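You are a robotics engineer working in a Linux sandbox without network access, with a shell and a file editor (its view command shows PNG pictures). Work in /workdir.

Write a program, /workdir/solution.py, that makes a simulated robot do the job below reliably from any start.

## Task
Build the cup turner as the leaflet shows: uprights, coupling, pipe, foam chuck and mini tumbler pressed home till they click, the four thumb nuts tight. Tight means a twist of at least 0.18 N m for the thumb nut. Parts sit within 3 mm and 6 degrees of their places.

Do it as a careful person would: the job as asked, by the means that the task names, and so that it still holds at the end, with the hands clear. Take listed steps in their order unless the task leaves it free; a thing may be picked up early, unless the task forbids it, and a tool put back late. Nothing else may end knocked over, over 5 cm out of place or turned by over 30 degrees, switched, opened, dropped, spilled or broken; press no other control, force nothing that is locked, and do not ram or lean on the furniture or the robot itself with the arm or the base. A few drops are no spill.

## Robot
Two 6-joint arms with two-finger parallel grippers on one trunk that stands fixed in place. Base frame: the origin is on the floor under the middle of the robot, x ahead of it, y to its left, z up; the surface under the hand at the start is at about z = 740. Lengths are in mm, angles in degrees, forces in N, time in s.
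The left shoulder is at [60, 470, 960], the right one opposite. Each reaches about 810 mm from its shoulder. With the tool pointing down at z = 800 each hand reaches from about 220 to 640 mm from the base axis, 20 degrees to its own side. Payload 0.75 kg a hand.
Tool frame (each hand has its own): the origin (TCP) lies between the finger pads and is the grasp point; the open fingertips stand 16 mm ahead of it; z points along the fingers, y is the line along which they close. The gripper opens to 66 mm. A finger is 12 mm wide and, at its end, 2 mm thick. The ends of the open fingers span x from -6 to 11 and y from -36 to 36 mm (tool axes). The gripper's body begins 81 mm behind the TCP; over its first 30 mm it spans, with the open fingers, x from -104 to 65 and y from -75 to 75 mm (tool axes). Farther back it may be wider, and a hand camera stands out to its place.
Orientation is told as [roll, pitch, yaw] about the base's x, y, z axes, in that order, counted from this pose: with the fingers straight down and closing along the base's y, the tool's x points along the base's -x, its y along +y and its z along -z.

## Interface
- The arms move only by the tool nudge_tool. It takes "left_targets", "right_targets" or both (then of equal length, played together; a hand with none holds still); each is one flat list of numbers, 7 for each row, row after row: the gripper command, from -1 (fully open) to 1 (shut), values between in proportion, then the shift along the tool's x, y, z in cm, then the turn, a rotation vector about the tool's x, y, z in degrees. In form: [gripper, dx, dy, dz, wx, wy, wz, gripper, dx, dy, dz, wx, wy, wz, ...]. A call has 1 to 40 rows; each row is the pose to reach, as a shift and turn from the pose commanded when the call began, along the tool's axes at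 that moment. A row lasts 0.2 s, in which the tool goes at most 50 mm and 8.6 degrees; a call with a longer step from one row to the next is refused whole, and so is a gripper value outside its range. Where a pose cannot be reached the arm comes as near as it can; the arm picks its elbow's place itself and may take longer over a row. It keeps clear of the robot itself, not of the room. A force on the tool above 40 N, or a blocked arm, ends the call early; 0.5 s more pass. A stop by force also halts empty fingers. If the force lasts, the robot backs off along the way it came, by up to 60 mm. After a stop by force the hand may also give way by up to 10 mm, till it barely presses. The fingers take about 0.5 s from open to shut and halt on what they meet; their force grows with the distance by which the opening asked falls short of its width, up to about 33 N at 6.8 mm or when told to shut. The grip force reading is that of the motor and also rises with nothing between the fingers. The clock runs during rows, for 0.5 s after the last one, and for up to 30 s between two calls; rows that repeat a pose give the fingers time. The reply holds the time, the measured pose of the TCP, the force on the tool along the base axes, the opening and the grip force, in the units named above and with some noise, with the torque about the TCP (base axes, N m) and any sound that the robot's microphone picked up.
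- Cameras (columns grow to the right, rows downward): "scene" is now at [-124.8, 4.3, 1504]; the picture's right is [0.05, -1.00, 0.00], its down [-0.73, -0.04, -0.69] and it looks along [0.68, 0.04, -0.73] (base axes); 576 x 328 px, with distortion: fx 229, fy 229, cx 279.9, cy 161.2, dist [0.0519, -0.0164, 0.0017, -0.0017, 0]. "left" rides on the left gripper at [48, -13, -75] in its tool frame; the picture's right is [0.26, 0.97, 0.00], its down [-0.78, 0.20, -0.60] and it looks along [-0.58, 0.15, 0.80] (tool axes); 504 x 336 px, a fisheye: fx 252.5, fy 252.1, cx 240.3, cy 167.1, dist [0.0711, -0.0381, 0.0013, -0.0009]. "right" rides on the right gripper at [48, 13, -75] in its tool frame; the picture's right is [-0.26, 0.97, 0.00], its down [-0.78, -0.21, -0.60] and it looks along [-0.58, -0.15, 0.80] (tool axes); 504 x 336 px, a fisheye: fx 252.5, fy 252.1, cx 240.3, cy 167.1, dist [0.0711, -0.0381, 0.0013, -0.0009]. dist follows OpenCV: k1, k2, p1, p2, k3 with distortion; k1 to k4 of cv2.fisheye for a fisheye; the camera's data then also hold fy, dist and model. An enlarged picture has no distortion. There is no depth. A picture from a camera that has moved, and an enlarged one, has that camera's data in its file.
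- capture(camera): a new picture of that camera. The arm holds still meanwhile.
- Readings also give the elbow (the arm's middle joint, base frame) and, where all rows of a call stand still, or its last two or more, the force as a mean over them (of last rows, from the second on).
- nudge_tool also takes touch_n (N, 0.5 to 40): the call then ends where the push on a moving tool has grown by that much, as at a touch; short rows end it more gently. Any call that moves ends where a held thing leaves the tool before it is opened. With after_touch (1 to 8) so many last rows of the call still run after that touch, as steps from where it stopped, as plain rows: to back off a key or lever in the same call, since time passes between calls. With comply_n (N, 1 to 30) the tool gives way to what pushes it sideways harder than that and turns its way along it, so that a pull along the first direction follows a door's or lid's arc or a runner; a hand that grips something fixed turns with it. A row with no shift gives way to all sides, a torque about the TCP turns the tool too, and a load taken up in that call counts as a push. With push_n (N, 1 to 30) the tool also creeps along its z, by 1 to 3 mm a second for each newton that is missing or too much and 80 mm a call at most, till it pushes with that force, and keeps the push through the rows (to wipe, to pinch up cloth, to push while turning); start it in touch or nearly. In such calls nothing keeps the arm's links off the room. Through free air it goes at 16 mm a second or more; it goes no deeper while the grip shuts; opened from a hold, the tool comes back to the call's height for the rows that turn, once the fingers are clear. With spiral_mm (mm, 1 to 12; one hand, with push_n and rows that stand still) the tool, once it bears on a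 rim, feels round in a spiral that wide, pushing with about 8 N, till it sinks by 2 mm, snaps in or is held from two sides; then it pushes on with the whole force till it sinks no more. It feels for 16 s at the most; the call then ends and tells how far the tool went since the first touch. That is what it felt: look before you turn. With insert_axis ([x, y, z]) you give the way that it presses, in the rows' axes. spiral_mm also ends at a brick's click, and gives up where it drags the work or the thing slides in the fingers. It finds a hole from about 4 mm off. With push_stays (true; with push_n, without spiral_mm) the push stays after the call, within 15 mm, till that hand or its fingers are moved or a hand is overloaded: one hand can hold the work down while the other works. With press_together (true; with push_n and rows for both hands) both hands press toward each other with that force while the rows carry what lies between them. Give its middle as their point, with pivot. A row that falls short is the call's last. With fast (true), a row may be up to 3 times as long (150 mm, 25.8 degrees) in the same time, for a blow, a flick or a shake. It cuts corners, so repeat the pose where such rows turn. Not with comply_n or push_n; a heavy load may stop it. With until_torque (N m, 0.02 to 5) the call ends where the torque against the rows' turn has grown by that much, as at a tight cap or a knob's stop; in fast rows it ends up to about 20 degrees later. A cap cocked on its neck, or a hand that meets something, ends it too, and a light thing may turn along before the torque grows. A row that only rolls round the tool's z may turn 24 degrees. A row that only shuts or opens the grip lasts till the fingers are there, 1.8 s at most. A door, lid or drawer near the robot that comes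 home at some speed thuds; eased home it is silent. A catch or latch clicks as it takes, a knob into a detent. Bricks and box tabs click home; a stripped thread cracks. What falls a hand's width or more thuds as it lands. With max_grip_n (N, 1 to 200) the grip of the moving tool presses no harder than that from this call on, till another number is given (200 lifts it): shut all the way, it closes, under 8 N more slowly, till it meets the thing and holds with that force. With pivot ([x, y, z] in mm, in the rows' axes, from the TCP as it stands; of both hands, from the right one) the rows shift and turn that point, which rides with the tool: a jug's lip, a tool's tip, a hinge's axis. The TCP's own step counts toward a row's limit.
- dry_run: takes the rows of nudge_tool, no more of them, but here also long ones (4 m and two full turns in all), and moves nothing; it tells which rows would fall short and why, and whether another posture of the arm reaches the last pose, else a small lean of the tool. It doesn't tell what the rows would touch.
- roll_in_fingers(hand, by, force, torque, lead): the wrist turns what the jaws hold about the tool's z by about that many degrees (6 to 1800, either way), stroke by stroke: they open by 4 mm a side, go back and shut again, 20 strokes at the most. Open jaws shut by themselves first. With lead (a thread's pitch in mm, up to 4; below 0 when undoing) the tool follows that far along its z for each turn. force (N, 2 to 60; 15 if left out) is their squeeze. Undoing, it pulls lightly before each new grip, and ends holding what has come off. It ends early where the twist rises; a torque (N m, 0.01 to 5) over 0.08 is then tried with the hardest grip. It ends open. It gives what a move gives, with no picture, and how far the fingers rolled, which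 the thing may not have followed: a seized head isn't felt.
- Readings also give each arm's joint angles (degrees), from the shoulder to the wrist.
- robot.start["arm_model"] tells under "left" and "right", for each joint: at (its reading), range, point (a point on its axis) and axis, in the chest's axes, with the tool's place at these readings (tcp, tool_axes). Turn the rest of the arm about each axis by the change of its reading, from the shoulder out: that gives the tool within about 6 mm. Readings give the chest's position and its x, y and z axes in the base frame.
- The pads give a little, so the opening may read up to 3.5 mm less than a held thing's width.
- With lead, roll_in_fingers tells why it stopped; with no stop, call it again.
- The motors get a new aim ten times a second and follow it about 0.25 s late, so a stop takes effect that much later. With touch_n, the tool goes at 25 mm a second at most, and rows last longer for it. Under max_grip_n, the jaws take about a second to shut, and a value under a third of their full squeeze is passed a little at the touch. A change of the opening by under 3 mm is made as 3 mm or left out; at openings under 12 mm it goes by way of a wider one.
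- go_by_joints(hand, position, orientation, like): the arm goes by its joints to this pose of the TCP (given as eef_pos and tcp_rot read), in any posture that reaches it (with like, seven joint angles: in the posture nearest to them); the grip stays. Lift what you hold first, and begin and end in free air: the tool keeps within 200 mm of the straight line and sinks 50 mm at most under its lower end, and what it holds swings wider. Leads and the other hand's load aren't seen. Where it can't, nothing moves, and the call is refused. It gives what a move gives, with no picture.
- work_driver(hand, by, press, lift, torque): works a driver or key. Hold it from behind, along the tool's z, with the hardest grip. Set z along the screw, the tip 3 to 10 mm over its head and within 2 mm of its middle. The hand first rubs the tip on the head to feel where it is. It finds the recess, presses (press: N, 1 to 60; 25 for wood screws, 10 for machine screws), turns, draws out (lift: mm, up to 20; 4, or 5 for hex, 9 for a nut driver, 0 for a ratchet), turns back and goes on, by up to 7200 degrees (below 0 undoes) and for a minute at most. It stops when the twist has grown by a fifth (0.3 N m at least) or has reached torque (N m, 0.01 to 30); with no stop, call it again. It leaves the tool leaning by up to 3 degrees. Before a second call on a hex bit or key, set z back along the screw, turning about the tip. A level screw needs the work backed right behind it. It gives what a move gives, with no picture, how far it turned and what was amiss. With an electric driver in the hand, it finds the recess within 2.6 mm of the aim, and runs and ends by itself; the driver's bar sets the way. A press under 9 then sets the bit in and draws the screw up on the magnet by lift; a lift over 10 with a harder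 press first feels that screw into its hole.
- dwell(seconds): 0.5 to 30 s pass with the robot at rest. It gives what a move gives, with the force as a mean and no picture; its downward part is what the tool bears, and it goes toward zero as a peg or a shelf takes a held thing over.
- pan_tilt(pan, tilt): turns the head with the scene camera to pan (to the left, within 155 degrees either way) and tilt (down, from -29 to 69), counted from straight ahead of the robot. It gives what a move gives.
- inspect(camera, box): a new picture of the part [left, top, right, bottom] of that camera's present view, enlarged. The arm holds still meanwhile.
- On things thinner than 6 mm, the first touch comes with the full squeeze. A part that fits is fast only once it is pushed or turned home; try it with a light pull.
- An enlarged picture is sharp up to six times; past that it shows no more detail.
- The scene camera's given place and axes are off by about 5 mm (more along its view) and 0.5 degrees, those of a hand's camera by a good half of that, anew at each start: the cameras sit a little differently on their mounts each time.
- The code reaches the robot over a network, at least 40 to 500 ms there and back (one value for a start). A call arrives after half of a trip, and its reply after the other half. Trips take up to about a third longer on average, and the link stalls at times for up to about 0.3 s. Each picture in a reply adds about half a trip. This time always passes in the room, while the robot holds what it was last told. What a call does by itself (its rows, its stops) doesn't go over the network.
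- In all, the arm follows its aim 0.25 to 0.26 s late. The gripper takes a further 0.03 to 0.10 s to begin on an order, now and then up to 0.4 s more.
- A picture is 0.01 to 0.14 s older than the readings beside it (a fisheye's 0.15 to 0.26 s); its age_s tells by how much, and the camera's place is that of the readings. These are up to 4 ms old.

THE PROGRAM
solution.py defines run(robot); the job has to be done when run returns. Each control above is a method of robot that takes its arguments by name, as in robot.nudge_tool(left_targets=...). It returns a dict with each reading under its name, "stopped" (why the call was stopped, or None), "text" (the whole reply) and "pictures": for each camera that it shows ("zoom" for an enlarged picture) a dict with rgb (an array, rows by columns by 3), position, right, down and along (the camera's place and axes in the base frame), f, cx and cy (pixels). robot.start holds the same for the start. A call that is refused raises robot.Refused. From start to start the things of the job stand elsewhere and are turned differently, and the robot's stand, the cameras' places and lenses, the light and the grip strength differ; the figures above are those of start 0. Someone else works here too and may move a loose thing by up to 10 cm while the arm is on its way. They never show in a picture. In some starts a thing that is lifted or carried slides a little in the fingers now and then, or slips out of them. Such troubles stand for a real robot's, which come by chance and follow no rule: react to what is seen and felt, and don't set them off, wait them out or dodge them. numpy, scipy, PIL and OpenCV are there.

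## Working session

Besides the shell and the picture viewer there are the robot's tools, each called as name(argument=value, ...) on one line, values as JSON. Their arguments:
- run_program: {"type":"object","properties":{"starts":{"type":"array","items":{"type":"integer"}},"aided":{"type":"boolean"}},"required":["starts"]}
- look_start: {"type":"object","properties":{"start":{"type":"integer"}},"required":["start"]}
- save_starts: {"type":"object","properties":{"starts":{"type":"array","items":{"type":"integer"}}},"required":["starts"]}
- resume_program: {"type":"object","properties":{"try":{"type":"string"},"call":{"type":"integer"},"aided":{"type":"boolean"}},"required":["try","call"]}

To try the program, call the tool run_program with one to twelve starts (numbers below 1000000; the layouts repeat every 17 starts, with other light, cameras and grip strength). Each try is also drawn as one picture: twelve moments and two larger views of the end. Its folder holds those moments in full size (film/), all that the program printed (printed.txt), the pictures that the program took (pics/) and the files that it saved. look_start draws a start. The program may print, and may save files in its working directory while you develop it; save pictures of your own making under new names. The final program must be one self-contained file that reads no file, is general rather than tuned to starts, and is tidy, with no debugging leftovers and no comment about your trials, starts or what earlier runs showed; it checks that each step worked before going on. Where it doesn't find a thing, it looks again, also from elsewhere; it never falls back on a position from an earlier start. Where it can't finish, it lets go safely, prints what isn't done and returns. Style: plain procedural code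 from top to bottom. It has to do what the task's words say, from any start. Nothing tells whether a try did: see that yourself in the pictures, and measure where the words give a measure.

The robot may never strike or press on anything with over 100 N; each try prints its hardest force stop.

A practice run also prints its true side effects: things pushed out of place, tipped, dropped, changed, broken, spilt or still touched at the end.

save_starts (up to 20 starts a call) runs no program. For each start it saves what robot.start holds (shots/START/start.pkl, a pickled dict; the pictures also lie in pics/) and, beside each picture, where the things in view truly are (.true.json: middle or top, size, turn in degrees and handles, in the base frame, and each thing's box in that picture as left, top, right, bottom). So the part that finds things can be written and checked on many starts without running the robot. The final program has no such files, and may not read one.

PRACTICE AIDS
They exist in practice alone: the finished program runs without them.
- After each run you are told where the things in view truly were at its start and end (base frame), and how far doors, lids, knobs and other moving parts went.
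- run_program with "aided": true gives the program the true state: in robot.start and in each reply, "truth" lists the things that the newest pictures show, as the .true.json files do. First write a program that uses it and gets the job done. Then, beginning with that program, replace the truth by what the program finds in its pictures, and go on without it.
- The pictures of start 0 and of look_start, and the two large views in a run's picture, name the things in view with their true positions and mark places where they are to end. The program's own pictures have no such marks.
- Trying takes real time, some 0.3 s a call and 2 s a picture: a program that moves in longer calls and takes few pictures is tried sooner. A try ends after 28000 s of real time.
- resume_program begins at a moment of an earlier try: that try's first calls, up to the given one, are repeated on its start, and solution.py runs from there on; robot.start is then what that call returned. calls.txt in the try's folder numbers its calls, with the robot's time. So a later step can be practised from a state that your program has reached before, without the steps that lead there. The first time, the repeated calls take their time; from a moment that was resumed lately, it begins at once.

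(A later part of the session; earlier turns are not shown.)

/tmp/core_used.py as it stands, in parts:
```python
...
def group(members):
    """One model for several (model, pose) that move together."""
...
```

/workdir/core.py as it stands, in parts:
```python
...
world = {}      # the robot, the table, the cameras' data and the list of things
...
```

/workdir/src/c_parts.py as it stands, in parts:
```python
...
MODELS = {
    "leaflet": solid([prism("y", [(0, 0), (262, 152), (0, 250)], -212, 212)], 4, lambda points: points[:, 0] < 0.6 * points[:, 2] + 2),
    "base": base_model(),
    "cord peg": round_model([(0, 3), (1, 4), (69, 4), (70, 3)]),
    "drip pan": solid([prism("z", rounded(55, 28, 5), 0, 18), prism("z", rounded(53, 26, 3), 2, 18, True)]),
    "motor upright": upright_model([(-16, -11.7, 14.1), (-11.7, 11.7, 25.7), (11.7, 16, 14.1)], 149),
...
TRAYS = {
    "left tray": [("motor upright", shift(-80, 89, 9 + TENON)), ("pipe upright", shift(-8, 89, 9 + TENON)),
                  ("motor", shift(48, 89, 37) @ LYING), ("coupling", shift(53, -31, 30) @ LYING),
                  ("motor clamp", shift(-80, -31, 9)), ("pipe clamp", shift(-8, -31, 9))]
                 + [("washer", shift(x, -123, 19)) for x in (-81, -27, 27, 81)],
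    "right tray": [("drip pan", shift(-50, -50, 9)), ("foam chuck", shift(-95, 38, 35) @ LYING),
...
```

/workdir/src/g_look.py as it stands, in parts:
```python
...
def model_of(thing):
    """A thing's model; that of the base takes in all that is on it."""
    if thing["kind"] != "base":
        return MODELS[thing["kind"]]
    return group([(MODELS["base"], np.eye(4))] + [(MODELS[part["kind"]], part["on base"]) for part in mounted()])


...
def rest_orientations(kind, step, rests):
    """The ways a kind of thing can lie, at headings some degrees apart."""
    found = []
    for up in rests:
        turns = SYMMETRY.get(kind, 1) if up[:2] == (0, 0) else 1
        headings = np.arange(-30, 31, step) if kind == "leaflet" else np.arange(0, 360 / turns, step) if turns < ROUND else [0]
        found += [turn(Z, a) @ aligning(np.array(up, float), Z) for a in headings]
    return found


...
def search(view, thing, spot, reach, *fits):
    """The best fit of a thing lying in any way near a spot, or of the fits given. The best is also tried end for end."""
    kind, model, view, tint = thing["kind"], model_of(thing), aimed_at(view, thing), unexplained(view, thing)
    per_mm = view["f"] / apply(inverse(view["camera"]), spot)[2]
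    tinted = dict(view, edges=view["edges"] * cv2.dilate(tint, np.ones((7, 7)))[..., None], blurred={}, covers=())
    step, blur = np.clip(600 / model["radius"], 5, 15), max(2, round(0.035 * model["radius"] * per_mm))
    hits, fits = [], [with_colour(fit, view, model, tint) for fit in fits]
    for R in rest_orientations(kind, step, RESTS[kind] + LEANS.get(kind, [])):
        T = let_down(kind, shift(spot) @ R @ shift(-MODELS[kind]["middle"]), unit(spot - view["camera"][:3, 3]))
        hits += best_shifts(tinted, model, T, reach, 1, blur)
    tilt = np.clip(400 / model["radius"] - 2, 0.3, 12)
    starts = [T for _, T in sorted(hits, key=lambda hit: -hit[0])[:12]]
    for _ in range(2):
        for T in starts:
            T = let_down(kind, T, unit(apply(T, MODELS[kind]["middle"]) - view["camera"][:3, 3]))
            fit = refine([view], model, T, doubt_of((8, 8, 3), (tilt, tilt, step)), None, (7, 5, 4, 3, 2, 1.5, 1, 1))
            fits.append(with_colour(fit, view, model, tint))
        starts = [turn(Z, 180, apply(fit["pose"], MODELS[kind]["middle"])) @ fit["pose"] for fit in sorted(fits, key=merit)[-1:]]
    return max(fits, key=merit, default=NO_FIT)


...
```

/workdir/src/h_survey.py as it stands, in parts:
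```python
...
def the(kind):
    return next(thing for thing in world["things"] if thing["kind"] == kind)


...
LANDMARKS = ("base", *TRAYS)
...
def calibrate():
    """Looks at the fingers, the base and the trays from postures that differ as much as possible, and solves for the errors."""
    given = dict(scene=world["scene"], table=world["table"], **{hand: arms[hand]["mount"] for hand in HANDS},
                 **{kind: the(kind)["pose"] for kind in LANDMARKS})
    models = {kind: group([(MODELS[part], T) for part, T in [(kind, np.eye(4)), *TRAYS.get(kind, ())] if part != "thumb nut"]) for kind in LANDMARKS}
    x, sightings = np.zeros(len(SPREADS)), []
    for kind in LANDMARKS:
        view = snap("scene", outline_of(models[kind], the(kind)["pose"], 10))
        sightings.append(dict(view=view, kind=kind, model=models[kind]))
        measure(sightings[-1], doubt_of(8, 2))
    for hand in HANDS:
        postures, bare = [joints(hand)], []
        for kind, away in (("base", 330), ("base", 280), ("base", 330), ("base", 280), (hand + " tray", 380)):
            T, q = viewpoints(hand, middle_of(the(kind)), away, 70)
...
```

```bash
cd /workdir; cat src/a_head.py src/c_parts.py src/d_vision.py
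```

```text
"""Builds the cup turner in the order of its leaflet.

Lengths are in mm and angles in degrees. A pose is a 4 x 4 matrix; most helpers also take stacks of poses.
Every part has a solid model, whose edges are fitted to enlarged pictures to tell where the part is.
"""
import contextlib
import itertools

import cv2
import numpy as np
from scipy.spatial import ConvexHull
from scipy.spatial.transform import Rotation

X, Y, Z = np.eye(3)
HANDS = ("left", "right")

world = {}      # the robot, the table, the cameras' data and the list of things
arms = {}       # for each hand: its calibration, its last command and reading, and what it holds


class Setback(Exception):
    """A step did not go as planned."""


class OutOfReach(Setback):
    """No hand can do what is needed from where things stand."""


class Lost(Setback):
    """A thing is not where it was thought to be; raising this marks it as lost."""

    def __init__(self, message, thing):
        super().__init__(message)
        thing["lost"] = True


# ---------------------------------------------------------------- poses

def norm(v):
    return np.linalg.norm(v, axis=-1)


def unit(v):
    return v / (norm(v)[..., None] + 1e-12)


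def pose(rotation=np.eye(3), position=(0, 0, 0)):
    T = np.zeros(np.broadcast_shapes(np.shape(rotation)[:-2], np.shape(position)[:-1]) + (4, 4))
    T[..., :3, :3], T[..., :3, 3], T[..., 3, 3] = rotation, position, 1
    return T


def shift(*offset):
    return pose(position=offset[0] if len(offset) == 1 else offset)


def spin(axis, degrees):
    """The rotation matrices for one angle or many."""
    return Rotation.from_rotvec(np.multiply.outer(degrees, unit(np.asarray(axis, float))), degrees=True).as_matrix()


def turn(axis, degrees, centre=(0, 0, 0)):
    R = spin(axis, degrees)
    return pose(R, centre - R @ centre)


def inverse(T):
    return np.linalg.inv(T)


def apply(T, points):
    points = np.asarray(points, float)
    if points.ndim == 1:
        return T[..., :3, :3] @ points + T[..., :3, 3]
    return points @ np.swapaxes(T[..., :3, :3], -1, -2) + T[..., None, :3, 3]


def from_vector(v):
    """The pose of a shift v[:3] and a rotation vector v[3:]."""
    return pose(Rotation.from_rotvec(v[..., 3:], degrees=True).as_matrix(), v[..., :3])


def to_vector(T):
    return np.concatenate([T[..., :3, 3], Rotation.from_matrix(T[..., :3, :3]).as_rotvec(degrees=True)], -1)


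def moved(T, pivot, step):
    """Pose T after a shift step[:3] and a turn step[3:] about the pivot."""
    return shift(pivot) @ from_vector(step) @ shift(-pivot) @ T


def step_between(A, B, point):
    """The step that takes pose A to pose B, counted at a point of the moving frame."""
    return np.r_[apply(B, point) - apply(A, point), to_vector(B @ inverse(A))[3:]]


def angle_between(a, b):
    return np.degrees(np.arccos(np.clip((unit(a) * unit(b)).sum(-1), -1, 1)))


def aligning(a, b, centre=(0, 0, 0)):
    """The shortest turn about centre that takes direction a to direction b."""
    axis = np.cross(a, b)
    return turn(axis if norm(axis) > 1e-6 else np.cross(a, Y if abs(a[1]) < 0.9 else X), angle_between(a, b), centre)


def heading(T):
    return np.degrees(np.arctan2(T[..., 1, 0], T[..., 0, 0]))


def wrapped(degrees):
    return (degrees + 180) % 360 - 180


# ---------------------------------------------------------------- the parts

BASE_TOP, AXIS_HEIGHT, TENON, STUD_Y = 22.0, 79.7, 16.0, 40.0
MOTOR_X, PIPE_X, PAN_X, PEG_X, PEG_Y = -125.0, -8.0, 85.0, -65.5, 48.0
SIDES = (1, -1)


def off_the_ground(points):
    return points[:, 2] > 0.5


def base_model():
    pieces = [box((-160, 160), (-65, 65), (0, BASE_TOP))]
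    pieces += [box((x - half, x + half), (-30.35, 30.35), (0, BASE_TOP), True) for x, half in ((MOTOR_X, 16.4), (PIPE_X, 10.4))]
    for s in SIDES:
        pieces += [rod("z", 4.4, 0, BASE_TOP, (PEG_X, s * PEG_Y), True),
                   box(sorted((PAN_X + s * 56.8, PAN_X + s * 61.8)), (-21.6, 21.6), (BASE_TOP, 26)),
                   box((PAN_X - 39.6, PAN_X + 39.6), sorted((s * 30, s * 35)), (BASE_TOP, 26))]
    return solid(pieces, 1.5, off_the_ground)


def upright_model(layers, height):
    """An upright of layers (from x, to x, the groove's radius), with two studs."""
    side = np.array([(28, -TENON), (30, 2 - TENON), (30, 0), (50, 0), (50, AXIS_HEIGHT)])
    pieces = [prism("x", np.r_[side, arc((0, AXIS_HEIGHT), groove, 0, -180), side[::-1] * [-1, 1]], low, high) for low, high, groove in layers]
    top = height - TENON
    return solid(pieces + [lathe("z", [(AXIS_HEIGHT, 3), (top - 1, 3), (top, 2.2)], (0, s * STUD_Y)) for s in SIDES])


def clamp_model(half, height, groove):
    outline = np.r_[[(50, 0), (50, height), (-50, height), (-50, 0)], arc((0, 0), groove, 180, 0)]
    return solid([prism("x", outline, -half, half)] + [rod("z", 3.75, 0, height, (0, s * STUD_Y), True) for s in SIDES])


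def nut_model():
    body = lathe("z", [(0, 7.6), (6.4, 7.6), (6.6, 13.95), (14.8, 13.95), (16, 12.95)], ripple=0.086)
    return solid([body, prism("z", 0.24 * body["rings"][2, :, :2], 0, 16, True)], 0.5)


def round_model(profile, bore=None, step=1.0):
    """A part that is round about z; a bore (radius, depth) opens at z = 0."""
    return solid([lathe("z", profile)] + ([rod("z", bore[0], 0, bore[1], cut=True)] if bore else []), step)


def tray_model(holders):
    pieces = [prism("z", rounded(115, 150, 2), 0, 9)]
    pieces += [box((x - a, x + a), (y - b, y + b), (9, height)) for x, y, a, b, height in holders]
    return solid(pieces, 3, lambda points: (points[:, 2] > 8) & (np.abs(points[:, :2] / [113, 148]).max(1) > 1))


MODELS = {
    "leaflet": solid([prism("y", [(0, 0), (262, 152), (0, 250)], -212, 212)], 4, lambda points: points[:, 0] < 0.6 * points[:, 2] + 2),
    "base": base_model(),
    "cord peg": round_model([(0, 3), (1, 4), (69, 4), (70, 3)]),
    "drip pan": solid([prism("z", rounded(55, 28, 5), 0, 18), prism("z", rounded(53, 26, 3), 2, 18, True)]),
    "motor upright": upright_model([(-16, -11.7, 14.1), (-11.7, 11.7, 25.7), (11.7, 16, 14.1)], 149),
    "pipe upright": upright_model([(-10, 10, 11.2)], 135),
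    "motor": round_model([(0, 23.4), (1.6, 25), (20.4, 25), (22, 23.4), (22, 4.9), (29, 4.9), (29, 3.45), (41, 3.45), (42, 2.5)]),
    "motor clamp": clamp_model(16, 36, 25.5),
    "pipe clamp": clamp_model(10, 22, 11.2),
    "washer": round_model([(0, 8.2), (3, 8.2)], (3.85, 3), 0.4),
    "thumb nut": nut_model(),
    "coupling": round_model([(0, 9), (20, 9), (20, 7.5), (29, 7.5), (32, 5.9)], (4.2, 14), 0.5),
    "pipe": round_model([(0, 13.3), (19.5, 13.3), (19.5, 10.7), (183, 10.7), (185, 9.2)], (8, 185), 1.5),
    "foam chuck": round_model([(0, 22), (38, 22), (44, 18.6)], (11.5, 30)),
    "tumbler": dict(round_model([(0, 27.2), (4, 27.2), (4.3, 26.95), (4.7, 26.8), (79, 26.8), (82, 24)], (25.2, 77)),
                    coloured=round_model([(4, 27), (79, 27), (82, 24)])),
    "left tray": tray_model([(x, 89, 3, 30, 23) for x in (-100, -60, -22, 6)] + [(69, 89, 10, 30, 25), (63, -31, 8.5, 14, 27)]),
    "right tray": tray_model([(74, -50, 34, 13, 21)] + [(x, -120, a, a, height) for x in (-81, -27, 27, 81) for a, height in ((6, 14), (2, 22))]
                             + [(x, 38, 3, 28, 26) for x in (-86, -62, 18, 77)] + [(x, 116, 3, 15, 27) for x in (-65, 63)]),
}

# How many turns about its z leave a part as it was.
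ROUND = 24
SYMMETRY = {"left tray": 2, "right tray": 2, "drip pan": 2, "motor upright": 2, "pipe upright": 2, "motor clamp": 2, "pipe clamp": 2,
            "thumb nut": 6, **dict.fromkeys(("cord peg", "motor", "washer", "coupling", "pipe", "foam chuck", "tumbler"), ROUND)}

# The ways a part can lie: which of its directions is up.
UPRIGHT, INVERTED, ON_FACE, ON_EDGE = (0, 0, 1), (0, 0, -1), (1, 0, 0), (0, 1, 0)
RESTS = {
    **dict.fromkeys(("leaflet", "base", "left tray", "right tray", "washer"), [UPRIGHT]),
    **dict.fromkeys(("motor upright", "pipe upright"), [UPRIGHT, ON_FACE, ON_EDGE]),
    **dict.fromkeys(("motor clamp", "pipe clamp"), [UPRIGHT, INVERTED, ON_FACE, ON_EDGE]),
    **dict.fromkeys(("coupling", "foam chuck", "tumbler"), [ON_FACE, UPRIGHT, INVERTED]),
    "drip pan": [UPRIGHT, INVERTED, ON_EDGE, ON_FACE], "cord peg": [ON_FACE, UPRIGHT], "pipe": [(1, 0, 0.015)],
    "motor": [ON_FACE, UPRIGHT, (0.69, 0, -0.72)], "thumb nut": [UPRIGHT, INVERTED, ON_EDGE, (0, 0.81, 0.59)],
}

# Thumb nuts that have come off their pins also lean on them, or on the tray's rim, at any angle.
LEANS = {"thumb nut": [tuple(spin(axis, tilt) @ Z) for tilt in (14, 28, 44, 64, 90, 155) for axis in (X, Y)]}

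LYING = turn(Y, 90)

# Where the parts are kept, in their tray's frame.
TRAYS = {
    "left tray": [("motor upright", shift(-80, 89, 9 + TENON)), ("pipe upright", shift(-8, 89, 9 + TENON)),
                  ("motor", shift(48, 89, 37) @ LYING), ("coupling", shift(53, -31, 30) @ LYING),
                  ("motor clamp", shift(-80, -31, 9)), ("pipe clamp", shift(-8, -31, 9))]
                 + [("washer", shift(x, -123, 19)) for x in (-81, -27, 27, 81)],
    "right tray": [("drip pan", shift(-50, -50, 9)), ("foam chuck", shift(-95, 38, 35) @ LYING),
                   ("tumbler", shift(5, 38, 40) @ LYING), ("pipe", shift(-96, 116, 32) @ LYING)]
                  + [("cord peg", shift(x, -50, 11)) for x in (56, 92)]
                  + [("thumb nut", shift(x, -120, 14) @ turn(Z, 90)) for x in (-81, -27, 27, 81)],
}

FINGER_X, FINGER_TIP = 3.0, 16.0
TIP = np.array([FINGER_X, 0, FINGER_TIP])


def finger_section(side, back):
    """The corners of a shut finger's cross-section, some way back from its tip."""
    inner, outer = (4.73 + 0.36 * back, 0.1 + 0.099 * back), (4.73 + 0.208 * back, 2.5 + 0.421 * back)
    corners = [(FINGER_X + s * half, side * y, FINGER_TIP - back) for s, (half, y) in ((-1, inner), (1, inner), (1, outer), (-1, outer))]
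    return corners[::-side]


FINGERS = [solid([wedge(finger_section(s, 0), finger_section(s, 60)), box((-25, 31), sorted((6 * s, 32 * s)), (-75, -42))],
                 0.5, lambda points: points[:, 2] > -25) for s in SIDES]
PALM = solid([box((-22, 22), (-75, 75), (-97, -72)), box((-112, 15), (-28, 28), (-135, -85)), box((38, 58), (-23, 23), (-90, -70)),
              box((-38, 38), (-38, 38), (-230, -97))], 8)


def fingers(opening):
    return group([(model, shift(0, s * opening / 2, 0)) for model, s in zip(FINGERS, SIDES)])


# ---------------------------------------------------------------- fitting models to pictures

def camera_pose(picture):
    axes = np.array([picture["right"], picture["down"], picture["along"]], float).T
    return pose(Rotation.from_matrix(axes).as_matrix(), picture["position"])


def prepare(picture, camera):
    """A view: an enlarged picture with its slopes and thinned edges. The soft rims of shadows are played down."""
    smooth = cv2.GaussianBlur(picture["rgb"].astype(np.float32), (0, 0), 1.1)
    level = smooth - 0.8 * cv2.GaussianBlur(smooth, (0, 0), 3.0)
    scale = 1 / (8 * np.sqrt(120 * (cv2.blur(cv2.blur(smooth.mean(2), (21, 21)), (21, 21)) + 20)))[..., None]
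    gx, gy = cv2.Sobel(level, -1, 1, 0) * scale, cv2.Sobel(level, -1, 0, 1) * scale
    xx, xy, yy = (cv2.GaussianBlur((a * b).sum(2), (0, 0), 0.7) for a, b in ((gx, gx), (gx, gy), (gy, gy)))
    strength = np.sqrt(np.hypot(xx - yy, 2 * xy))
    grain = max(float(np.median(np.sqrt(xx + yy))), 0.0015)
    twice = np.arctan2(2 * xy, xx - yy)
    u, v = np.meshgrid(np.arange(level.shape[1], dtype=np.float32), np.arange(level.shape[0], dtype=np.float32))
    du, dv = np.cos(twice / 2), np.sin(twice / 2)
    ridge = np.all([strength >= cv2.remap(strength, u + s * du, v + s * dv, cv2.INTER_LINEAR) for s in SIDES], 0)
    weight = ridge * strength ** 2 / (strength ** 2 + (3 * grain) ** 2)
    return dict(rgb=smooth, f=picture["f"], centre=np.array([picture["cx"], picture["cy"]]), camera=camera,
                size=np.array(level.shape[1::-1]), slopes=(gx, gy), grain=grain, blurred={}, covers=(),
                edges=np.dstack([weight * np.cos(twice), weight * np.sin(twice)]).astype(np.float32))


def project(view, points):
    local = apply(inverse(view["camera"]), points)
    return local[..., :2] / np.maximum(local[..., 2:], 1) * view["f"] + view["centre"]


def in_picture(view, pixels):
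    return np.all((pixels > 3) & (pixels < view["size"] - 4), -1)


def sample(image, pixels):
    pixels = pixels.astype(np.float32)
    return cv2.remap(image, pixels[..., 0], pixels[..., 1], cv2.INTER_LINEAR, borderMode=cv2.BORDER_REPLICATE)


def visible_edges(view, model, T, limit=800):
    """Indices of the model's edge points that show when it has pose T; the view's covers are (model, pose, fringe)."""
    eye = view["camera"][:3, 3]
    way = apply(inverse(T), eye) - model["points"]
    outline = (way * model["left"]).sum(1) * (way * model["right"]).sum(1) < 0
    k = np.flatnonzero(model["sharp"] | outline)
    k = k[in_picture(view, project(view, apply(T, model["points"][k])))]
    k = k[np.linspace(0, len(k) - 1, min(len(k), limit)).astype(int)]
    for cover, place, fringe in [*view["covers"], (model, T, -0.3)]:
        k = k[~hidden_by(cover, place, apply(T, model["points"][k]), eye, fringe)]
    return k


def edge_normals(view, model, T, k):
    """Edge points, their pixels, the edges' normals there and the share of the picture's edges that each stands for."""
    points = apply(T, model["points"][k])
    pixels = project(view, points)
    along = project(view, points + model["along"][k] @ T[:3, :3].T) - pixels
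    length = norm(along) * model["length"][k]
    return points, pixels, unit(along)[:, ::-1] * [1, -1], length / length.sum()


def nearest_edges(view, pixels, normals, spread):
    """For each pixel, how far along its normal the likeliest edge of the picture lies, and how clear that is."""
    steps = np.arange(-np.ceil(2.5 * spread) - 1, np.ceil(2.5 * spread) + 1.1)
    line = pixels[:, None] + steps[:, None] * normals[:, None]
    gx, gy = (sum(sample(g, line + side * normals[:, None, ::-1] * [1, -1]) for side in (-2, 0, 2)) / 3 for g in view["slopes"])
    nx, ny = normals.T[:, :, None, None].astype(np.float32)
    across, lengthwise = norm(gx * nx + gy * ny), norm(gx * ny - gy * nx)
    before, here, after = across[:, :-2], across[:, 1:-1], across[:, 2:]
    place = steps[1:-1] + np.clip(0.5 * (before - after) / np.minimum(before + after - 2 * here, -1e-9), -0.5, 0.5)
    strength = np.maximum(here - 2 * lengthwise[:, 1:-1], 0) * (here >= before) * (here > after)
    appeal = np.sqrt(strength) * np.exp(-0.5 * (place / spread) ** 2)
    best = np.arange(len(pixels)), appeal.argmax(1)
    return place[best], strength[best] ** 2 / (strength[best] ** 2 + (2.5 * view["grain"]) ** 2)


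def pixel_rates(view, points, normals, pivot):
    """How far edge points move along their normals in the picture for each component of a step."""
    local = apply(inverse(view["camera"]), points)
    depth = local[:, 2:]
    rate = np.c_[normals, -(normals * local[:, :2]).sum(1, keepdims=True) / depth] * view["f"] / depth
    rate = rate @ view["camera"][:3, :3].T
    return np.c_[rate, np.radians(np.cross(points - pivot, rate))]


def doubt_of(shifts, turns, axes=np.eye(4)):
    """The covariance of a step, from its spreads along and about a frame's axes."""
    R = np.kron(np.eye(2), axes[:3, :3])
    return R @ np.diag(np.r_[np.ones(3) * shifts, np.ones(3) * turns] ** 2) @ R.T


def edge_evidence(view, model, T, k, spread):
    """For the edge points k: their rates, their gaps to the picture's edges, how clear those are, and their shares."""
    points, pixels, normals, share = edge_normals(view, model, T, k)
    return pixel_rates(view, points, normals, apply(T, model["middle"])), *nearest_edges(view, pixels, normals, spread), share


def refine(views, model, guess, doubt, start=None, spreads=(5, 3, 2, 1.3, 1, 1)):
    """Fits the model's edges in one view or more. doubt is the covariance of a step from the guess, about the model's middle."""
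    T = guess if start is None else start
    prior = np.linalg.inv(doubt)
    for n, spread in enumerate(spreads):
        if n % 3 == 0:
            shown = [(view, k) for view in views for k in [visible_edges(view, model, T)] if len(k) >= 12]
        if not shown:
            return dict(pose=guess, score=0.0, doubt=doubt, surprise=0.0)
        rates, gap, clarity, share = (np.concatenate(column) for column in zip(*[edge_evidence(view, model, T, k, spread) for view, k in shown]))
        so_far, step = step_between(guess, T, model["middle"]), np.zeros(6)
        for _ in range(3):
            weight = 60 * share * clarity / (1 + ((gap - rates @ step) / (0.6 * spread)) ** 2) ** 2 / (0.6 * spread) ** 2
            evidence = rates.T @ (rates * weight[:, None])
            step = np.linalg.solve(evidence + prior, rates.T @ (weight * gap) - prior @ so_far)
        T = moved(T, apply(T, model["middle"]), step)
    agreement = clarity * np.exp(-0.5 * ((gap - rates @ step) / 0.9) ** 2)
    return dict(pose=T, score=float(share @ agreement) / len(shown), doubt=np.linalg.inv(evidence + prior),
                surprise=float((so_far + step) @ prior @ (so_far + step)))


def best_shifts(view, model, T, reach, count=2, blur=2.0):
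    """Scores and poses near T, shifted across the line of sight by up to reach mm, at which the edges agree best."""
    k = visible_edges(view, model, T, 220)
    if len(k) < 12:
        return []
    _, pixels, normals, share = edge_normals(view, model, T, k)
    if blur not in view["blurred"]:
        view["blurred"][blur] = cv2.GaussianBlur(view["edges"], (0, 0), blur)[::2, ::2] * blur * 2.5
    per_mm = view["f"] / apply(inverse(view["camera"]) @ T, model["middle"])[2]
    half = int(np.clip(reach * per_mm / 2, 1, 70)) + 1
    field = np.pad(view["blurred"][blur], ((half, half), (half, half), (0, 0)))
    windows = np.lib.stride_tricks.sliding_window_view(field, (2 * half + 1, 2 * half + 1), (0, 1))
    u, v = np.round(pixels / 2).astype(int).T
    twice = np.c_[normals[:, 0] ** 2 - normals[:, 1] ** 2, 2 * normals[:, 0] * normals[:, 1]]
    score = np.tensordot((twice * share[:, None]).astype(np.float32), windows[v, u], 2)
    rows, columns = np.nonzero(score >= cv2.dilate(score, np.ones((5, 5), np.uint8)))
    best = np.argsort(-score[rows, columns])[:count]
    return [(score[row, column], shift(view["camera"][:3, :2] @ [column - half, row - half] * 2 / per_mm) @ T)
            for row, column in zip(rows[best], columns[best])]
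```

```bash
cd /workdir; cat src/b_solids.py src/e_arms.py
```

```text
# ---------------------------------------------------------------- solid models

CELL = 0.2
AXES = {"x": [1, 2, 0], "y": [2, 0, 1], "z": [0, 1, 2]}


def distance_field(outline):
    corner = outline.min(0) - 10
    size = np.ceil((outline.max(0) + 10 - corner) / CELL).astype(int)
    inside = np.zeros(size[::-1], np.uint8)
    cv2.fillPoly(inside, [np.round((outline - corner) / CELL * 16).astype(np.int32)], 1, shift=4)
    field = cv2.distanceTransform(1 - inside, cv2.DIST_L2, 5) - cv2.distanceTransform(inside, cv2.DIST_L2, 5)
    return corner, (field + inside) * CELL


def prism(axis, outline, low, high, cut=False):
    """An outline drawn across an axis (y-z for x, z-x for y, x-y for z), reaching from low to high along it."""
    outline = np.array(outline, float)
    rings = np.stack([np.c_[outline, np.full(len(outline), float(h))] for h in (low, high)])
    return dict(order=AXES[axis], centre=None, span=(low, high), field=distance_field(outline), rings=rings, cut=cut)


def lathe(axis, profile, centre=(0, 0), ripple=0.0):
    """A body of revolution; its profile lists (place along the axis, radius). A ripple gives it six lobes."""
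    profile, count = np.array(profile, float), 96 if ripple else 48
    ring = arc((0, 0), 1, 0, 360 - 360 / count, count) * (1 + ripple * np.cos(12 * np.pi * np.arange(count) / count))[:, None]
    rings = np.stack([np.c_[centre + r * ring, np.full(count, h)] for h, r in profile])
    outline = np.r_[profile, profile[::-1] * [1, -1]]
    return dict(order=AXES[axis], centre=np.array(centre, float), ripple=ripple, field=distance_field(outline), rings=rings, cut=False)


def wedge(near, far):
    """A convex body between two matching rings of corners."""
    rings = np.array([near, far], float)
    return dict(order=AXES["z"], planes=ConvexHull(rings.reshape(-1, 3)).equations, rings=rings, cut=False)


def box(x, y, z, cut=False):
    return prism("z", [(x[0], y[0]), (x[1], y[0]), (x[1], y[1]), (x[0], y[1])], *z, cut)


def rod(axis, radius, low, high, centre=(0, 0), cut=False):
    return prism(axis, arc(centre, radius, 0, 352.5, 48), low, high, cut)


def arc(centre, radius, first, last, count=17):
    a = np.radians(np.linspace(first, last, count))
    return np.c_[np.cos(a), np.sin(a)] * radius + centre


def rounded(half_x, half_y, radius):
    signs = [(1, 1), (-1, 1), (-1, -1), (1, -1)]
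    return np.vstack([arc(np.multiply(s, (half_x - radius, half_y - radius)), radius, 90 * k, 90 * k + 90, 7)
                      for k, s in enumerate(signs)])


def piece_distance(piece, points):
    if "planes" in piece:
        return (points @ piece["planes"][:, :3].T + piece["planes"][:, 3]).max(-1)
    a, b, c = (points[..., k] for k in piece["order"])
    if piece["centre"] is not None:
        lobes = 1 + piece["ripple"] * np.cos(6 * np.arctan2(b, a)) if piece["ripple"] else 1
        a, b = c, np.hypot(a - piece["centre"][0], b - piece["centre"][1]) / lobes
    corner, field = piece["field"]
    a, b = (a - corner[0]) / CELL, (b - corner[1]) / CELL
    i, j = np.clip(a, 0, field.shape[1] - 1), np.clip(b, 0, field.shape[0] - 1)
    d = field[(j + 0.5).astype(int), (i + 0.5).astype(int)] + CELL * np.hypot(a - i, b - j)
    if piece["centre"] is not None:
        return d
    beyond = np.maximum(piece["span"][0] - c, c - piece["span"][1])
    return np.where(np.minimum(d, beyond) > 0, np.hypot(d, beyond), np.maximum(d, beyond))


def distance(model, points):
    """Signed distance of points, given in the model's frame, from its surface."""
    total = np.full(points.shape[:-1], 1e3)
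    for piece in model["pieces"]:
        d = piece_distance(piece, points)
        total = np.maximum(total, -d) if piece["cut"] else np.minimum(total, d)
    return total


def piece_edges(piece, step):
    """Points along the edges of a piece's mesh: place, direction and the normals of the two faces that meet there."""
    ring = piece["rings"][..., np.argsort(piece["order"])]
    onward = np.roll(ring, -1, 1)
    faces = unit(np.cross(onward[1:] - ring[:-1], ring[1:] - onward[:-1]))
    cap = unit(np.cross(ring[0], onward[0]).sum(0)) * np.ones_like(ring[:1])
    capped = np.r_[cap, -faces, -cap]
    lines = [(ring, onward, capped[:-1], capped[1:]), (ring[:-1], ring[1:], faces, np.roll(faces, 1, 1))]
    first, last, left, right = (np.concatenate([line[k].reshape(-1, 3) for line in lines]) for k in range(4))
    length = norm(last - first)
    ends = np.cumsum(length)
    places = np.arange(step / 2, ends[-1], step)
    k = np.searchsorted(ends, places)
    points = last[k] + (first - last)[k] * ((ends[k] - places) / length[k])[:, None]
    return points, unit(last - first)[k], left[k], right[k]


def with_bounds(model, points):
    low, high = points.min(0), points.max(0)
    return dict(model, low=low, high=high, middle=(low + high) / 2, radius=norm(high - low) / 2,
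                corners=np.array(list(itertools.product(*zip(low, high)))))


def solid(pieces, step=1.0, shown=lambda points: True):
    """A model made of pieces that are added or cut away in turn; shown picks the edges that pictures show well."""
    for piece in pieces:
        if piece["cut"]:
            beyond = (piece["rings"] + [[-0.5 * Z], [0.5 * Z]])[..., np.argsort(piece["order"])]
            mouths = np.median(distance(dict(pieces=pieces[:1]), beyond), 1) > 0
            piece["span"] = piece["span"] + mouths * np.array([-30, 30])
    edges = [piece_edges(piece, step) for piece in pieces]
    points, along, left, right = (np.concatenate(column) for column in zip(*edges))
    circle = arc((0, 0), 0.7, 11.25, 348.75, 16)
    around = points[:, None] + circle[:, :1] * left[:, None] + circle[:, 1:] * np.cross(along, left)[:, None]
    filled = (distance(dict(pieces=pieces), around) < 0).mean(1)
    sharp = (left * right).sum(1) < 0.85
    square = (left * right).sum(1) < 0.3
    cut = np.concatenate([np.full(len(e[0]), piece["cut"]) for e, piece in zip(edges, pieces)])
    real = (filled > 0.05) & (filled < 0.95) & ~(square & (np.abs(filled - 0.5) < 0.1)) & (sharp | ~cut)
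    k = real & shown(points)
    return with_bounds(dict(pieces=pieces, points=points[k], along=along[k], left=left[k], right=right[k], sharp=sharp[k],
                            length=np.full(k.sum(), step), hull=points[real][ConvexHull(points[real]).vertices]), points[real])


def group(members):
    """One model for several (model, pose) that move together."""
    model = dict(members=members)
    for key in ("points", "hull"):
        model[key] = np.concatenate([apply(T, m[key]) for m, T in members])
    for key in ("along", "left", "right"):
        model[key] = np.concatenate([m[key] @ T[:3, :3].T for m, T in members])
    for key in ("sharp", "length"):
        model[key] = np.concatenate([m[key] for m, _ in members])
    return with_bounds(model, model["hull"])


def hidden_by(model, place, points, eye, fringe=-0.3):
    """Which points a model at a place hides from the eye; a fringe widens it."""
    if "members" in model:
        return np.any([hidden_by(m, place @ T, points, eye, fringe) for m, T in model["members"]], 0)
    points, eye = apply(inverse(place), points), apply(inverse(place), eye)
    way = eye - points
    way[np.abs(way) < 1e-6] = 1e-6
    a, b = (model["low"] - 1 - points) / way, (model["high"] + 1 - points) / way
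    enter = np.maximum(np.minimum(a, b).max(1), 0.8 / norm(way))
    leave = np.minimum(np.maximum(a, b).min(1), 1)
    hidden = leave > enter
    if hidden.any():
        shares = enter[hidden, None] + (leave - enter)[hidden, None] * np.linspace(0, 1, 30) ** 1.5
        samples = points[hidden, None] + shares[..., None] * way[hidden, None]
        hidden[hidden] = distance(model, samples).min(1) < fringe
    return hidden


# ---------------------------------------------------------------- the arms

SHOULDERS = {"left": np.array([60.0, 470, 960]), "right": np.array([60.0, -470, 960])}
UPPER_ARM, FOREARM, HAND = np.array([60.0, 0, 300]), 300.0, 199.8
JOINT_LOW, JOINT_HIGH = np.array([-130, -80, 24, -140, 16, -164]), np.array([130, 63, 165, 140, 119, 164])
STIFFNESS = np.array([2.5, 6, 8, 1.4, 2, 0.27])                  # N m for a degree
JOINT_SCATTER = np.array([0.08, 0.15, 0.12, 0.1, 0.12, 0.12])
FLANGE, DOWN = spin(Y, 90), np.diag([-1.0, 1, -1])


def arm_poses(hand, q):
    """The tool's pose, the elbow and the wrist for one set of joint angles or many."""
    R = spin(Z, q[..., 0]) @ spin(Y, q[..., 1])
    elbow = SHOULDERS[hand] + R @ UPPER_ARM
    R = R @ spin(Y, q[..., 2] - 90)
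    wrist = elbow + FOREARM * R[..., 0]
    R = R @ spin(X, q[..., 3]) @ spin(Y, q[..., 4]) @ spin(X, q[..., 5]) @ FLANGE
    return pose(R, wrist + HAND * R[..., 2]), elbow, wrist


def joints_for(hand, T):
    """Joint angles for one tool pose or many; beyond reach the arm is stretched toward it."""
    x, y, z = (T[..., :3, 3] - HAND * T[..., :3, 2] - SHOULDERS[hand]).T
    out, upper = np.hypot(x, y), norm(UPPER_ARM)
    span = np.hypot(out, z)
    rise = np.arctan2(z, out) + np.arccos(np.clip((upper ** 2 + span ** 2 - FOREARM ** 2) / (2 * upper * span), -1, 1))
    waist = np.degrees(np.arctan2(y, x))
    shoulder = np.degrees(np.arctan2(UPPER_ARM[2], UPPER_ARM[0]) - rise)
    dip = np.degrees(np.arctan2(upper * np.sin(rise) - z, out - upper * np.cos(rise)))
    M = spin(Y, -dip) @ spin(Z, -waist) @ T[..., :3, :3] @ FLANGE.T
    wrist = np.degrees([np.arctan2(M[..., 1, 0], -M[..., 2, 0]), np.arccos(np.clip(M[..., 0, 0], -1, 1)),
                        np.arctan2(M[..., 0, 1], M[..., 0, 2])])
    return np.stack([waist, shoulder, dip - shoulder + 90, *wrist], -1)


def joint_room(q):
    """Degrees left to the nearest joint limit."""
    return np.minimum(q - JOINT_LOW, JOINT_HIGH - q).min(-1)


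def friction_band(hand, q):
    """A joint comes to rest in a band beside its aim: the band's middle and half its width."""
    T, elbow, wrist = arm_poses(hand, q)
    lever = 0.83 * elbow + 1.02 * wrist + 0.4 * T[..., :3, 3] - 2.25 * SHOULDERS[hand]
    load = 9.81e-3 * (lever * spin(Z, q[..., 0])[..., 0]).sum(-1)[..., None] * np.eye(6)[1]
    return [0, 0.23, 0.34, 0, 0, 0] + 0.142 * load, arms[hand]["friction"] + 0.099 * load


def read_pose(reply, hand):
    return pose(Rotation.from_euler("xyz", reply[hand + "_tcp_rot"], degrees=True).as_matrix() @ DOWN, reply[hand + "_eef_pos"])


def joints(hand):
    """The true joint angles: the readings and their calibrated offsets."""
    return arms[hand]["read"] + arms[hand]["offsets"]


def tool_pose(hand):
    return arm_poses(hand, joints(hand))[0]


def listen(reply):
    """Counts the clicks of parts that go home and the pops of parts that come out again."""
    for line in reply["text"].splitlines():
        if line.startswith("heard"):
            world["clicks"] += line.count("snap") + line.count("click")
            world["pops"] += line.count("pop")
    return reply


def take_readings(reply):
    listen(reply)
    for hand, arm in arms.items():
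        arm.update(read=joints_for(hand, read_pose(reply, hand)), opening=reply[hand + "_gripper_width"],
                   squeeze=reply[hand + "_grip_force"], twist=read_pose(reply, hand)[:3, 2] @ reply[hand + "_wrist_torque"],
                   force=np.array(reply.get(hand + "_mean force", reply[hand + "_force"])))
        if arm["held"]:
            put(arm["held"], tool_pose(hand) @ arm["held"]["in hand"])
    return reply


def resting_aim(hand, q):
    """The aim at which the joints stay at q and press on nothing."""
    return q - arms[hand]["offsets"] - friction_band(hand, q)[0]


def forget_aim(hand):
    """After the robot has moved by itself, its aim is taken to lie in the middle of the friction band."""
    arms[hand].update(aim=resting_aim(hand, joints(hand)), trust=0.0)


def send(aims):
    """Runs rows of joint aims for one hand or both. The last aim of the shorter list is held."""
    count = max(len(rows) for rows in aims.values())
    aims = {hand: np.vstack([arms[hand]["aim"], rows] + [rows[-1]] * (count - len(rows))) for hand, rows in aims.items()}
    tools = [arm_poses(hand, rows)[0] for hand, rows in aims.items()]
    steps = np.array([to_vector(inverse(T[:-1]) @ T[1:]) for T in tools])
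    splits = np.maximum(norm(steps[..., :3]) / 47, norm(steps[..., 3:]) / 8.2).max(0).astype(int) + 1
    places = np.concatenate([k + np.arange(1, n + 1) / n for k, n in enumerate(splits)])
    for chunk in np.array_split(places, np.ceil(len(places) / 40)):
        targets, ends = {}, {}
        for hand, rows in aims.items():
            q = np.array([np.interp(chunk, np.arange(count + 1), column) for column in rows.T]).T
            v = to_vector(inverse(arm_poses(hand, arms[hand]["aim"])[0]) @ arm_poses(hand, q)[0])
            targets[hand + "_targets"] = np.c_[np.full(len(q), arms[hand]["grip"]), v[:, :3] / 10, v[:, 3:]].ravel().tolist()
            ends[hand] = q[-1]
        reply = take_readings(world["robot"].nudge_tool(**targets))
        for hand in aims:
            arms[hand].update(aim=ends[hand], trust=arms[hand]["trust"] * (hand + " hand out of reach" not in reply["text"]))
        if reply["stopped"]:
            for hand in aims:
                forget_aim(hand)
            raise Setback(f"the move was stopped: {reply['stopped']}")
    return reply


def paced(hand, path, speed):
    """Rows along a path of joint angles, at up to speed mm/s and gentle at both ends."""
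    T = arm_poses(hand, path)[0]
    steps = to_vector(inverse(T[:-1]) @ T[1:])
    turns = np.maximum(norm(steps[:, 3:]), 0.7 * np.abs(np.diff(path, axis=0)).max(1))
    rows = np.r_[0, np.cumsum(np.maximum(norm(steps[:, :3]) / (0.2 * speed), turns / min(7.5, speed / 12)) + 1e-6)]
    weights = np.r_[0.5, np.ones(int(rows[-1])), 0.5] if rows[-1] > 0.5 else np.ones(1)
    return np.array([np.interp(np.cumsum(weights) / weights.sum() * rows[-1], rows, column) for column in path.T]).T


def aims_for(hand, rows):
    """Aims that lead each joint through its friction to the wanted angles."""
    steps = np.diff(np.vstack([joints(hand), rows]), axis=0)
    way = np.sign(steps) * (np.abs(steps) > 0.035 / len(rows))
    return resting_aim(hand, rows) + way * friction_band(hand, rows)[1], way[-1]


def follow(hand, path, speed, free=True):
    """Moves along a path of joint angles. In free air it learns from where the joints end."""
    arm, rows = arms[hand], paced(hand, path, speed)
    aims, way = aims_for(hand, rows)
    send({hand: np.vstack([aims, aims[-1], resting_aim(hand, rows[-1])])})
    if free:
        miss = joints(hand) - rows[-1]
        arm["aim"] = arm["aim"] + miss * (1 - 0.7 * arm["trust"])
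        arm["friction"] = np.clip(arm["friction"] - 0.12 * arm["trust"] * way * np.clip(miss, -0.3, 0.3), 0.03, 0.8)
        arm["trust"] = min(arm["trust"] + 0.5, 1)


def straight_line(hand, start, end):
    step = step_between(start, end, np.zeros(3))
    shares = np.linspace(0, 1, int(max(norm(step[:3]) / 8, norm(step[3:]) / 3)) + 2)
    return joints_for(hand, moved(start, start[:3, 3], shares[:, None] * step))


def glide(hand, target, speed=100, free=True):
    path = straight_line(hand, tool_pose(hand), target)
    if joint_room(path).min() < min(-7, joint_room(path[0]) - 1) or np.abs(np.diff(path, axis=0)).max() > 25:
        raise Setback("the arm can't go there in a straight line")
    follow(hand, path, speed, free)


def joint_rates(hand, point):
    """The step of a point of the tool for a degree of each joint, as columns."""
    T = arm_poses(hand, joints(hand) + 0.01 * np.r_[np.zeros((1, 6)), np.eye(6)])[0]
    return np.array([step_between(T[0], turned, point) for turned in T[1:]]).T / 0.01


def settle(hand, target, point, way, across=0.5, along=1.2):
    """Brings a point of the tool to its place within tolerances across and along a way.
    Every joint that moves adds an error of its own, so the last corrections use as few joints as will do."""
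    weights = np.diag([1 / across] * 3 + [1 / 1.0] * 3)
    weights[:3, :3] -= np.outer(way, way) * (1 / across - 1 / along)
    for attempt in range(9):
        miss = step_between(tool_pose(hand), target, point)
        if norm(weights @ miss) < 1 + 0.1 * attempt:
            return
        if norm(miss[:3]) > 5 or norm(miss[3:]) > 3:
            if attempt > 1:
                raise Setback("something is in the hand's way")
            glide(hand, target, 70)
            continue
        rates, choices = weights @ joint_rates(hand, point), []
        for used in list(itertools.product((0, 1), repeat=6))[1:]:
            change = np.linalg.solve((rates * used).T @ (rates * used) + np.eye(6), (rates * used).T @ weights @ miss)
            choices.append((np.hypot(norm(weights @ miss - rates @ change), np.linalg.norm(rates * used * JOINT_SCATTER)), change))
        follow(hand, joints(hand) + np.outer([0, 1], min(choices, key=lambda choice: choice[0])[1]), 60)


def strain(hand, point, force):
    """How far the joints' aims must lead for a point of the tool to push with a force."""
    return np.degrees(joint_rates(hand, point)[:3].T @ force) / 1000 / STIFFNESS


def push_aim(hand, point, force):
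    """The aim at which a point of the tool pushes with a force from where it is."""
    lead = strain(hand, point, force)
    return resting_aim(hand, joints(hand)) + lead + friction_band(hand, joints(hand))[1] * np.clip(lead / 0.2, -1, 1)


def stay(hand, relaxed=False):
    """Holds still while the fingers move or the strain is taken off. No harm can come of that, so a stop is only a delay."""
    for _ in range(3):
        with contextlib.suppress(Setback):
            send({hand: [resting_aim(hand, joints(hand)) if relaxed else arms[hand]["aim"]] * 2})
            return


def roll(hand, by, opening, step=23, **options):
    """Sets the fingers and turns the last joint alone; tells whether the turn was stopped."""
    arm = arms[hand]
    arm["grip"] = 1 - opening / 33
    rows = [(arm["grip"], 0, 0, 0, 0, 0, angle) for angle in np.linspace(0, by, int(abs(by) / step) + 2)]
    reply = take_readings(world["robot"].nudge_tool(**{hand + "_targets": np.ravel(rows).tolist()}, **options))
    arm["aim"][5] += by
    if reply["stopped"]:
        arm.update(aim=arm["read"], trust=0.0)
        stay(hand, relaxed=True)
    return bool(reply["stopped"])


def set_opening(hand, opening):
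    """Opens the fingers to a width; 0 shuts them with their whole force."""
    arms[hand]["grip"] = float(np.clip(1 - opening / 33, -1, 1))
    stay(hand)
```

```bash
cd /workdir; cp -r src /tmp/src_before_landmarks; python - <<'E'
import sys; sys.path.insert(0,'/tmp'); from ed import *
sub('src/c_parts.py','''FINGER_X, FINGER_TIP = 3.0, 16.0''','''STOCKED = {tray: dict(group([(MODELS[kind], T) for kind, T in [(tray, np.eye(4)), *stock] if kind != "thumb nut"]), coloured=MODELS[tray])
           for tray, stock in TRAYS.items()}

# The things that face the robot, and about which heading that gives them.
FACING = {"leaflet": 0, "left tray": -90, "right tray": -90}

FINGER_X, FINGER_TIP = 3.0, 16.0''')
sub('src/g_look.py','''    """A thing's model; that of the base takes in all that is on it."""
    if thing["kind"] != "base":
        return MODELS[thing["kind"]]
''','''    """A thing's model; that of the base takes in all that is on it, and so does that of a tray till the survey is over."""
    if thing["kind"] != "base":
        return (STOCKED if thing["kind"] in TRAYS and not world["surveyed"] else MODELS)[thing["kind"]]
''')
sub('src/g_look.py','''np.arange(-30, 31, step) if kind == "leaflet" else''','''FACING[kind] + np.arange(-35, 36, step) if kind in FACING else''')
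sub('src/g_look.py','''view["edges"] * cv2.dilate(tint, np.ones((7, 7)))[..., None]''','''view["edges"] * np.maximum(cv2.dilate(tint, np.ones((7, 7))), 0.4 * (kind in FACING))[..., None]''')
sub('src/h_survey.py','''    models = {kind: group([(MODELS[part], T) for part, T in [(kind, np.eye(4)), *TRAYS.get(kind, ())] if part != "thumb nut"]) for kind in LANDMARKS}
''','''    models = {kind: model_of(the(kind)) for kind in LANDMARKS}
''')
E
./build.sh; cat build.sh; (python /tmp/sh.py '048_*' > /tmp/o1.txt &  python /tmp/sh.py '04[13]_*' > /tmp/o2.txt & python /tmp/sh.py '03[67]_*' > /tmp/o3.txt; wait); cat /tmp/o[123].txt; nproc
```

```text
#!/bin/sh
cd /workdir; cat src/[a-z]_*.py > core.py
048_103 base n1 0.77/0.67 e3 | leafl n1 0.98/0.44 e0 @437,-6 | left  n1 0.60/0.58 e6 | right n1 0.61/0.43 e3 11s
048_107 base n1 0.84/0.56 e15 | leafl n1 0.89/0.57 e15 @447,11 | left  n1 0.60/0.59 e13 | right n1 0.63/0.46 e12 7s
048_109 base n1 0.80/0.39 e13 | leafl n3 0.85/0.35 e1 @438,-5 | left  n2 0.43/0.45 e14 | right n1 0.59/0.32 e14 10s
048_114 base n1 0.81/0.49 e9 | leafl n3 0.52/0.29 e1 @460,-5 | left  n1 0.45/0.53 e15 | right n1 0.51/0.42 e15 9s
048_129 base n1 0.77/0.33 e12 | leafl n2 0.97/0.28 e0 @435,0 | left  n1 0.49/0.51 e13 | right n1 0.50/0.21 e15 9s
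048_131 base n1 0.83/0.47 e12 | leafl n1 0.97/0.52 e0 @422,-4 | left  n1 0.57/0.61 e12 | right n1 0.59/0.47 e14 8s
   SETBACK the left tray was not found
048_133 base n1 0.80/0.58 e12 | leafl n1 0.98/0.53 e0 @381,-2 | left  n1 0.36/0.75 | right n0 0.00/0.00 5s
048_138 base n1 0.81/0.27 e6 | leafl n2 0.91/0.23 e14 @409,-3 | left  n1 0.65/0.29 e6 | right n1 0.51/0.22 e53 7s
   SETBACK the left tray was not found
048_150 base n1 0.80/0.59 e4 | leafl n1 0.96/0.53 e0 @384,-3 | left  n1 0.33/0.73 | right n0 0.00/0.00 6s
048_152 base n1 0.85/0.40 e2 | leafl n1 0.34/0.01 e0 @760,12 | left  n1 0.59/0.46 e2 | right n1 0.58/0.43 e7 10s
048_165 base n1 0.85/0.52 e12 | leafl n2 0.99/0.36 e0 @421,-4 | left  n1 0.58/0.54 e11 | right n1 0.55/0.33 e14 9s
048_60 base n2 0.62/0.14 e13 | leafl n3 0.43/0.07 e1 @452,-0 | left  n2 0.53/0.34 e9 | right n1 0.55/0.29 e50 14s
041_44 base n1 0.79/0.65 e7 | leafl n2 0.84/0.36 e7 @449,-0 | left  n1 0.47/0.61 e9 | right n1 0.55/0.41 e10 8s
041_45 base n2 0.86/0.54 e8 | leafl n1 0.87/0.46 e19 @436,2 | left  n1 0.61/0.55 e9 | right n1 0.62/0.45 e7 9s
041_46 base n1 0.85/0.53 e4 | leafl n1 0.79/0.41 e40 @435,-4 | left  n1 0.61/0.61 e4 | right n1 0.60/0.45 e4 8s
041_49 base n1 0.82/0.69 e9 | leafl n1 0.98/0.56 e0 @430,2 | left  n1 0.68/0.60 e7 | right n1 0.60/0.49 e13 8s
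043_58 base n1 0.82/0.60 e11 | leafl n2 0.49/0.31 e1 @445,-4 | left  n1 0.45/0.62 e17 | right n1 0.58/0.47 e11 8s
043_64 base n1 0.84/0.65 e4 | leafl n1 0.85/0.53 e0 @427,8 | left  n1 0.58/0.59 e4 | right n1 0.63/0.45 e10 5s
   SETBACK the left tray was not found
043_65 base n1 0.80/0.67 e13 | leafl n1 0.97/0.37 e0 @384,-3 | left  n1 0.37/0.74 | right n0 0.00/0.00 3s
036_17 base n1 0.72/0.38 e9 | leafl n2 0.94/0.26 e1 @411,-6 | left  n1 0.56/0.39 e7 | right n1 0.62/0.37 e13 8s
   SETBACK the left tray was not found
036_25 base n1 0.79/0.71 e11 | leafl n2 0.31/-0.01 e350 @763,-4 | left  n1 0.39/0.65 | right n0 0.00/0.00 6s
036_26 base n1 0.84/0.59 e9 | leafl n2 0.99/0.36 e0 @432,-1 | left  n1 0.61/0.61 e6 | right n1 0.62/0.33 e13 8s
   SETBACK the left tray was not found
036_31 base n1 0.84/0.54 e3 | leafl n1 0.99/0.53 e0 @381,-2 | left  n1 0.37/0.72 | right n0 0.00/0.00 6s
037_41 base n1 0.82/0.57 e18 | leafl n1 0.77/0.49 e5 @447,-6 | left  n1 0.45/0.61 e20 | right n1 0.54/0.46 e21 7s
   SETBACK the left tray was not found
037_42 base n1 0.80/0.48 e14 | leafl n1 0.74/0.32 e6 @430,-3 | left  n1 0.36/0.53 | right n0 0.00/0.00 6s
037_43 base n1 0.77/0.60 e7 | leafl n2 0.94/0.43 e1 @435,-1 | left  n1 0.56/0.63 e8 | right n1 0.67/0.51 e4 6s
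037_47 base n2 0.82/0.44 e9 | leafl n1 0.87/0.37 e0 @439,9 | left  n1 0.51/0.52 e11 | right n1 0.58/0.47 e15 6s
2
```

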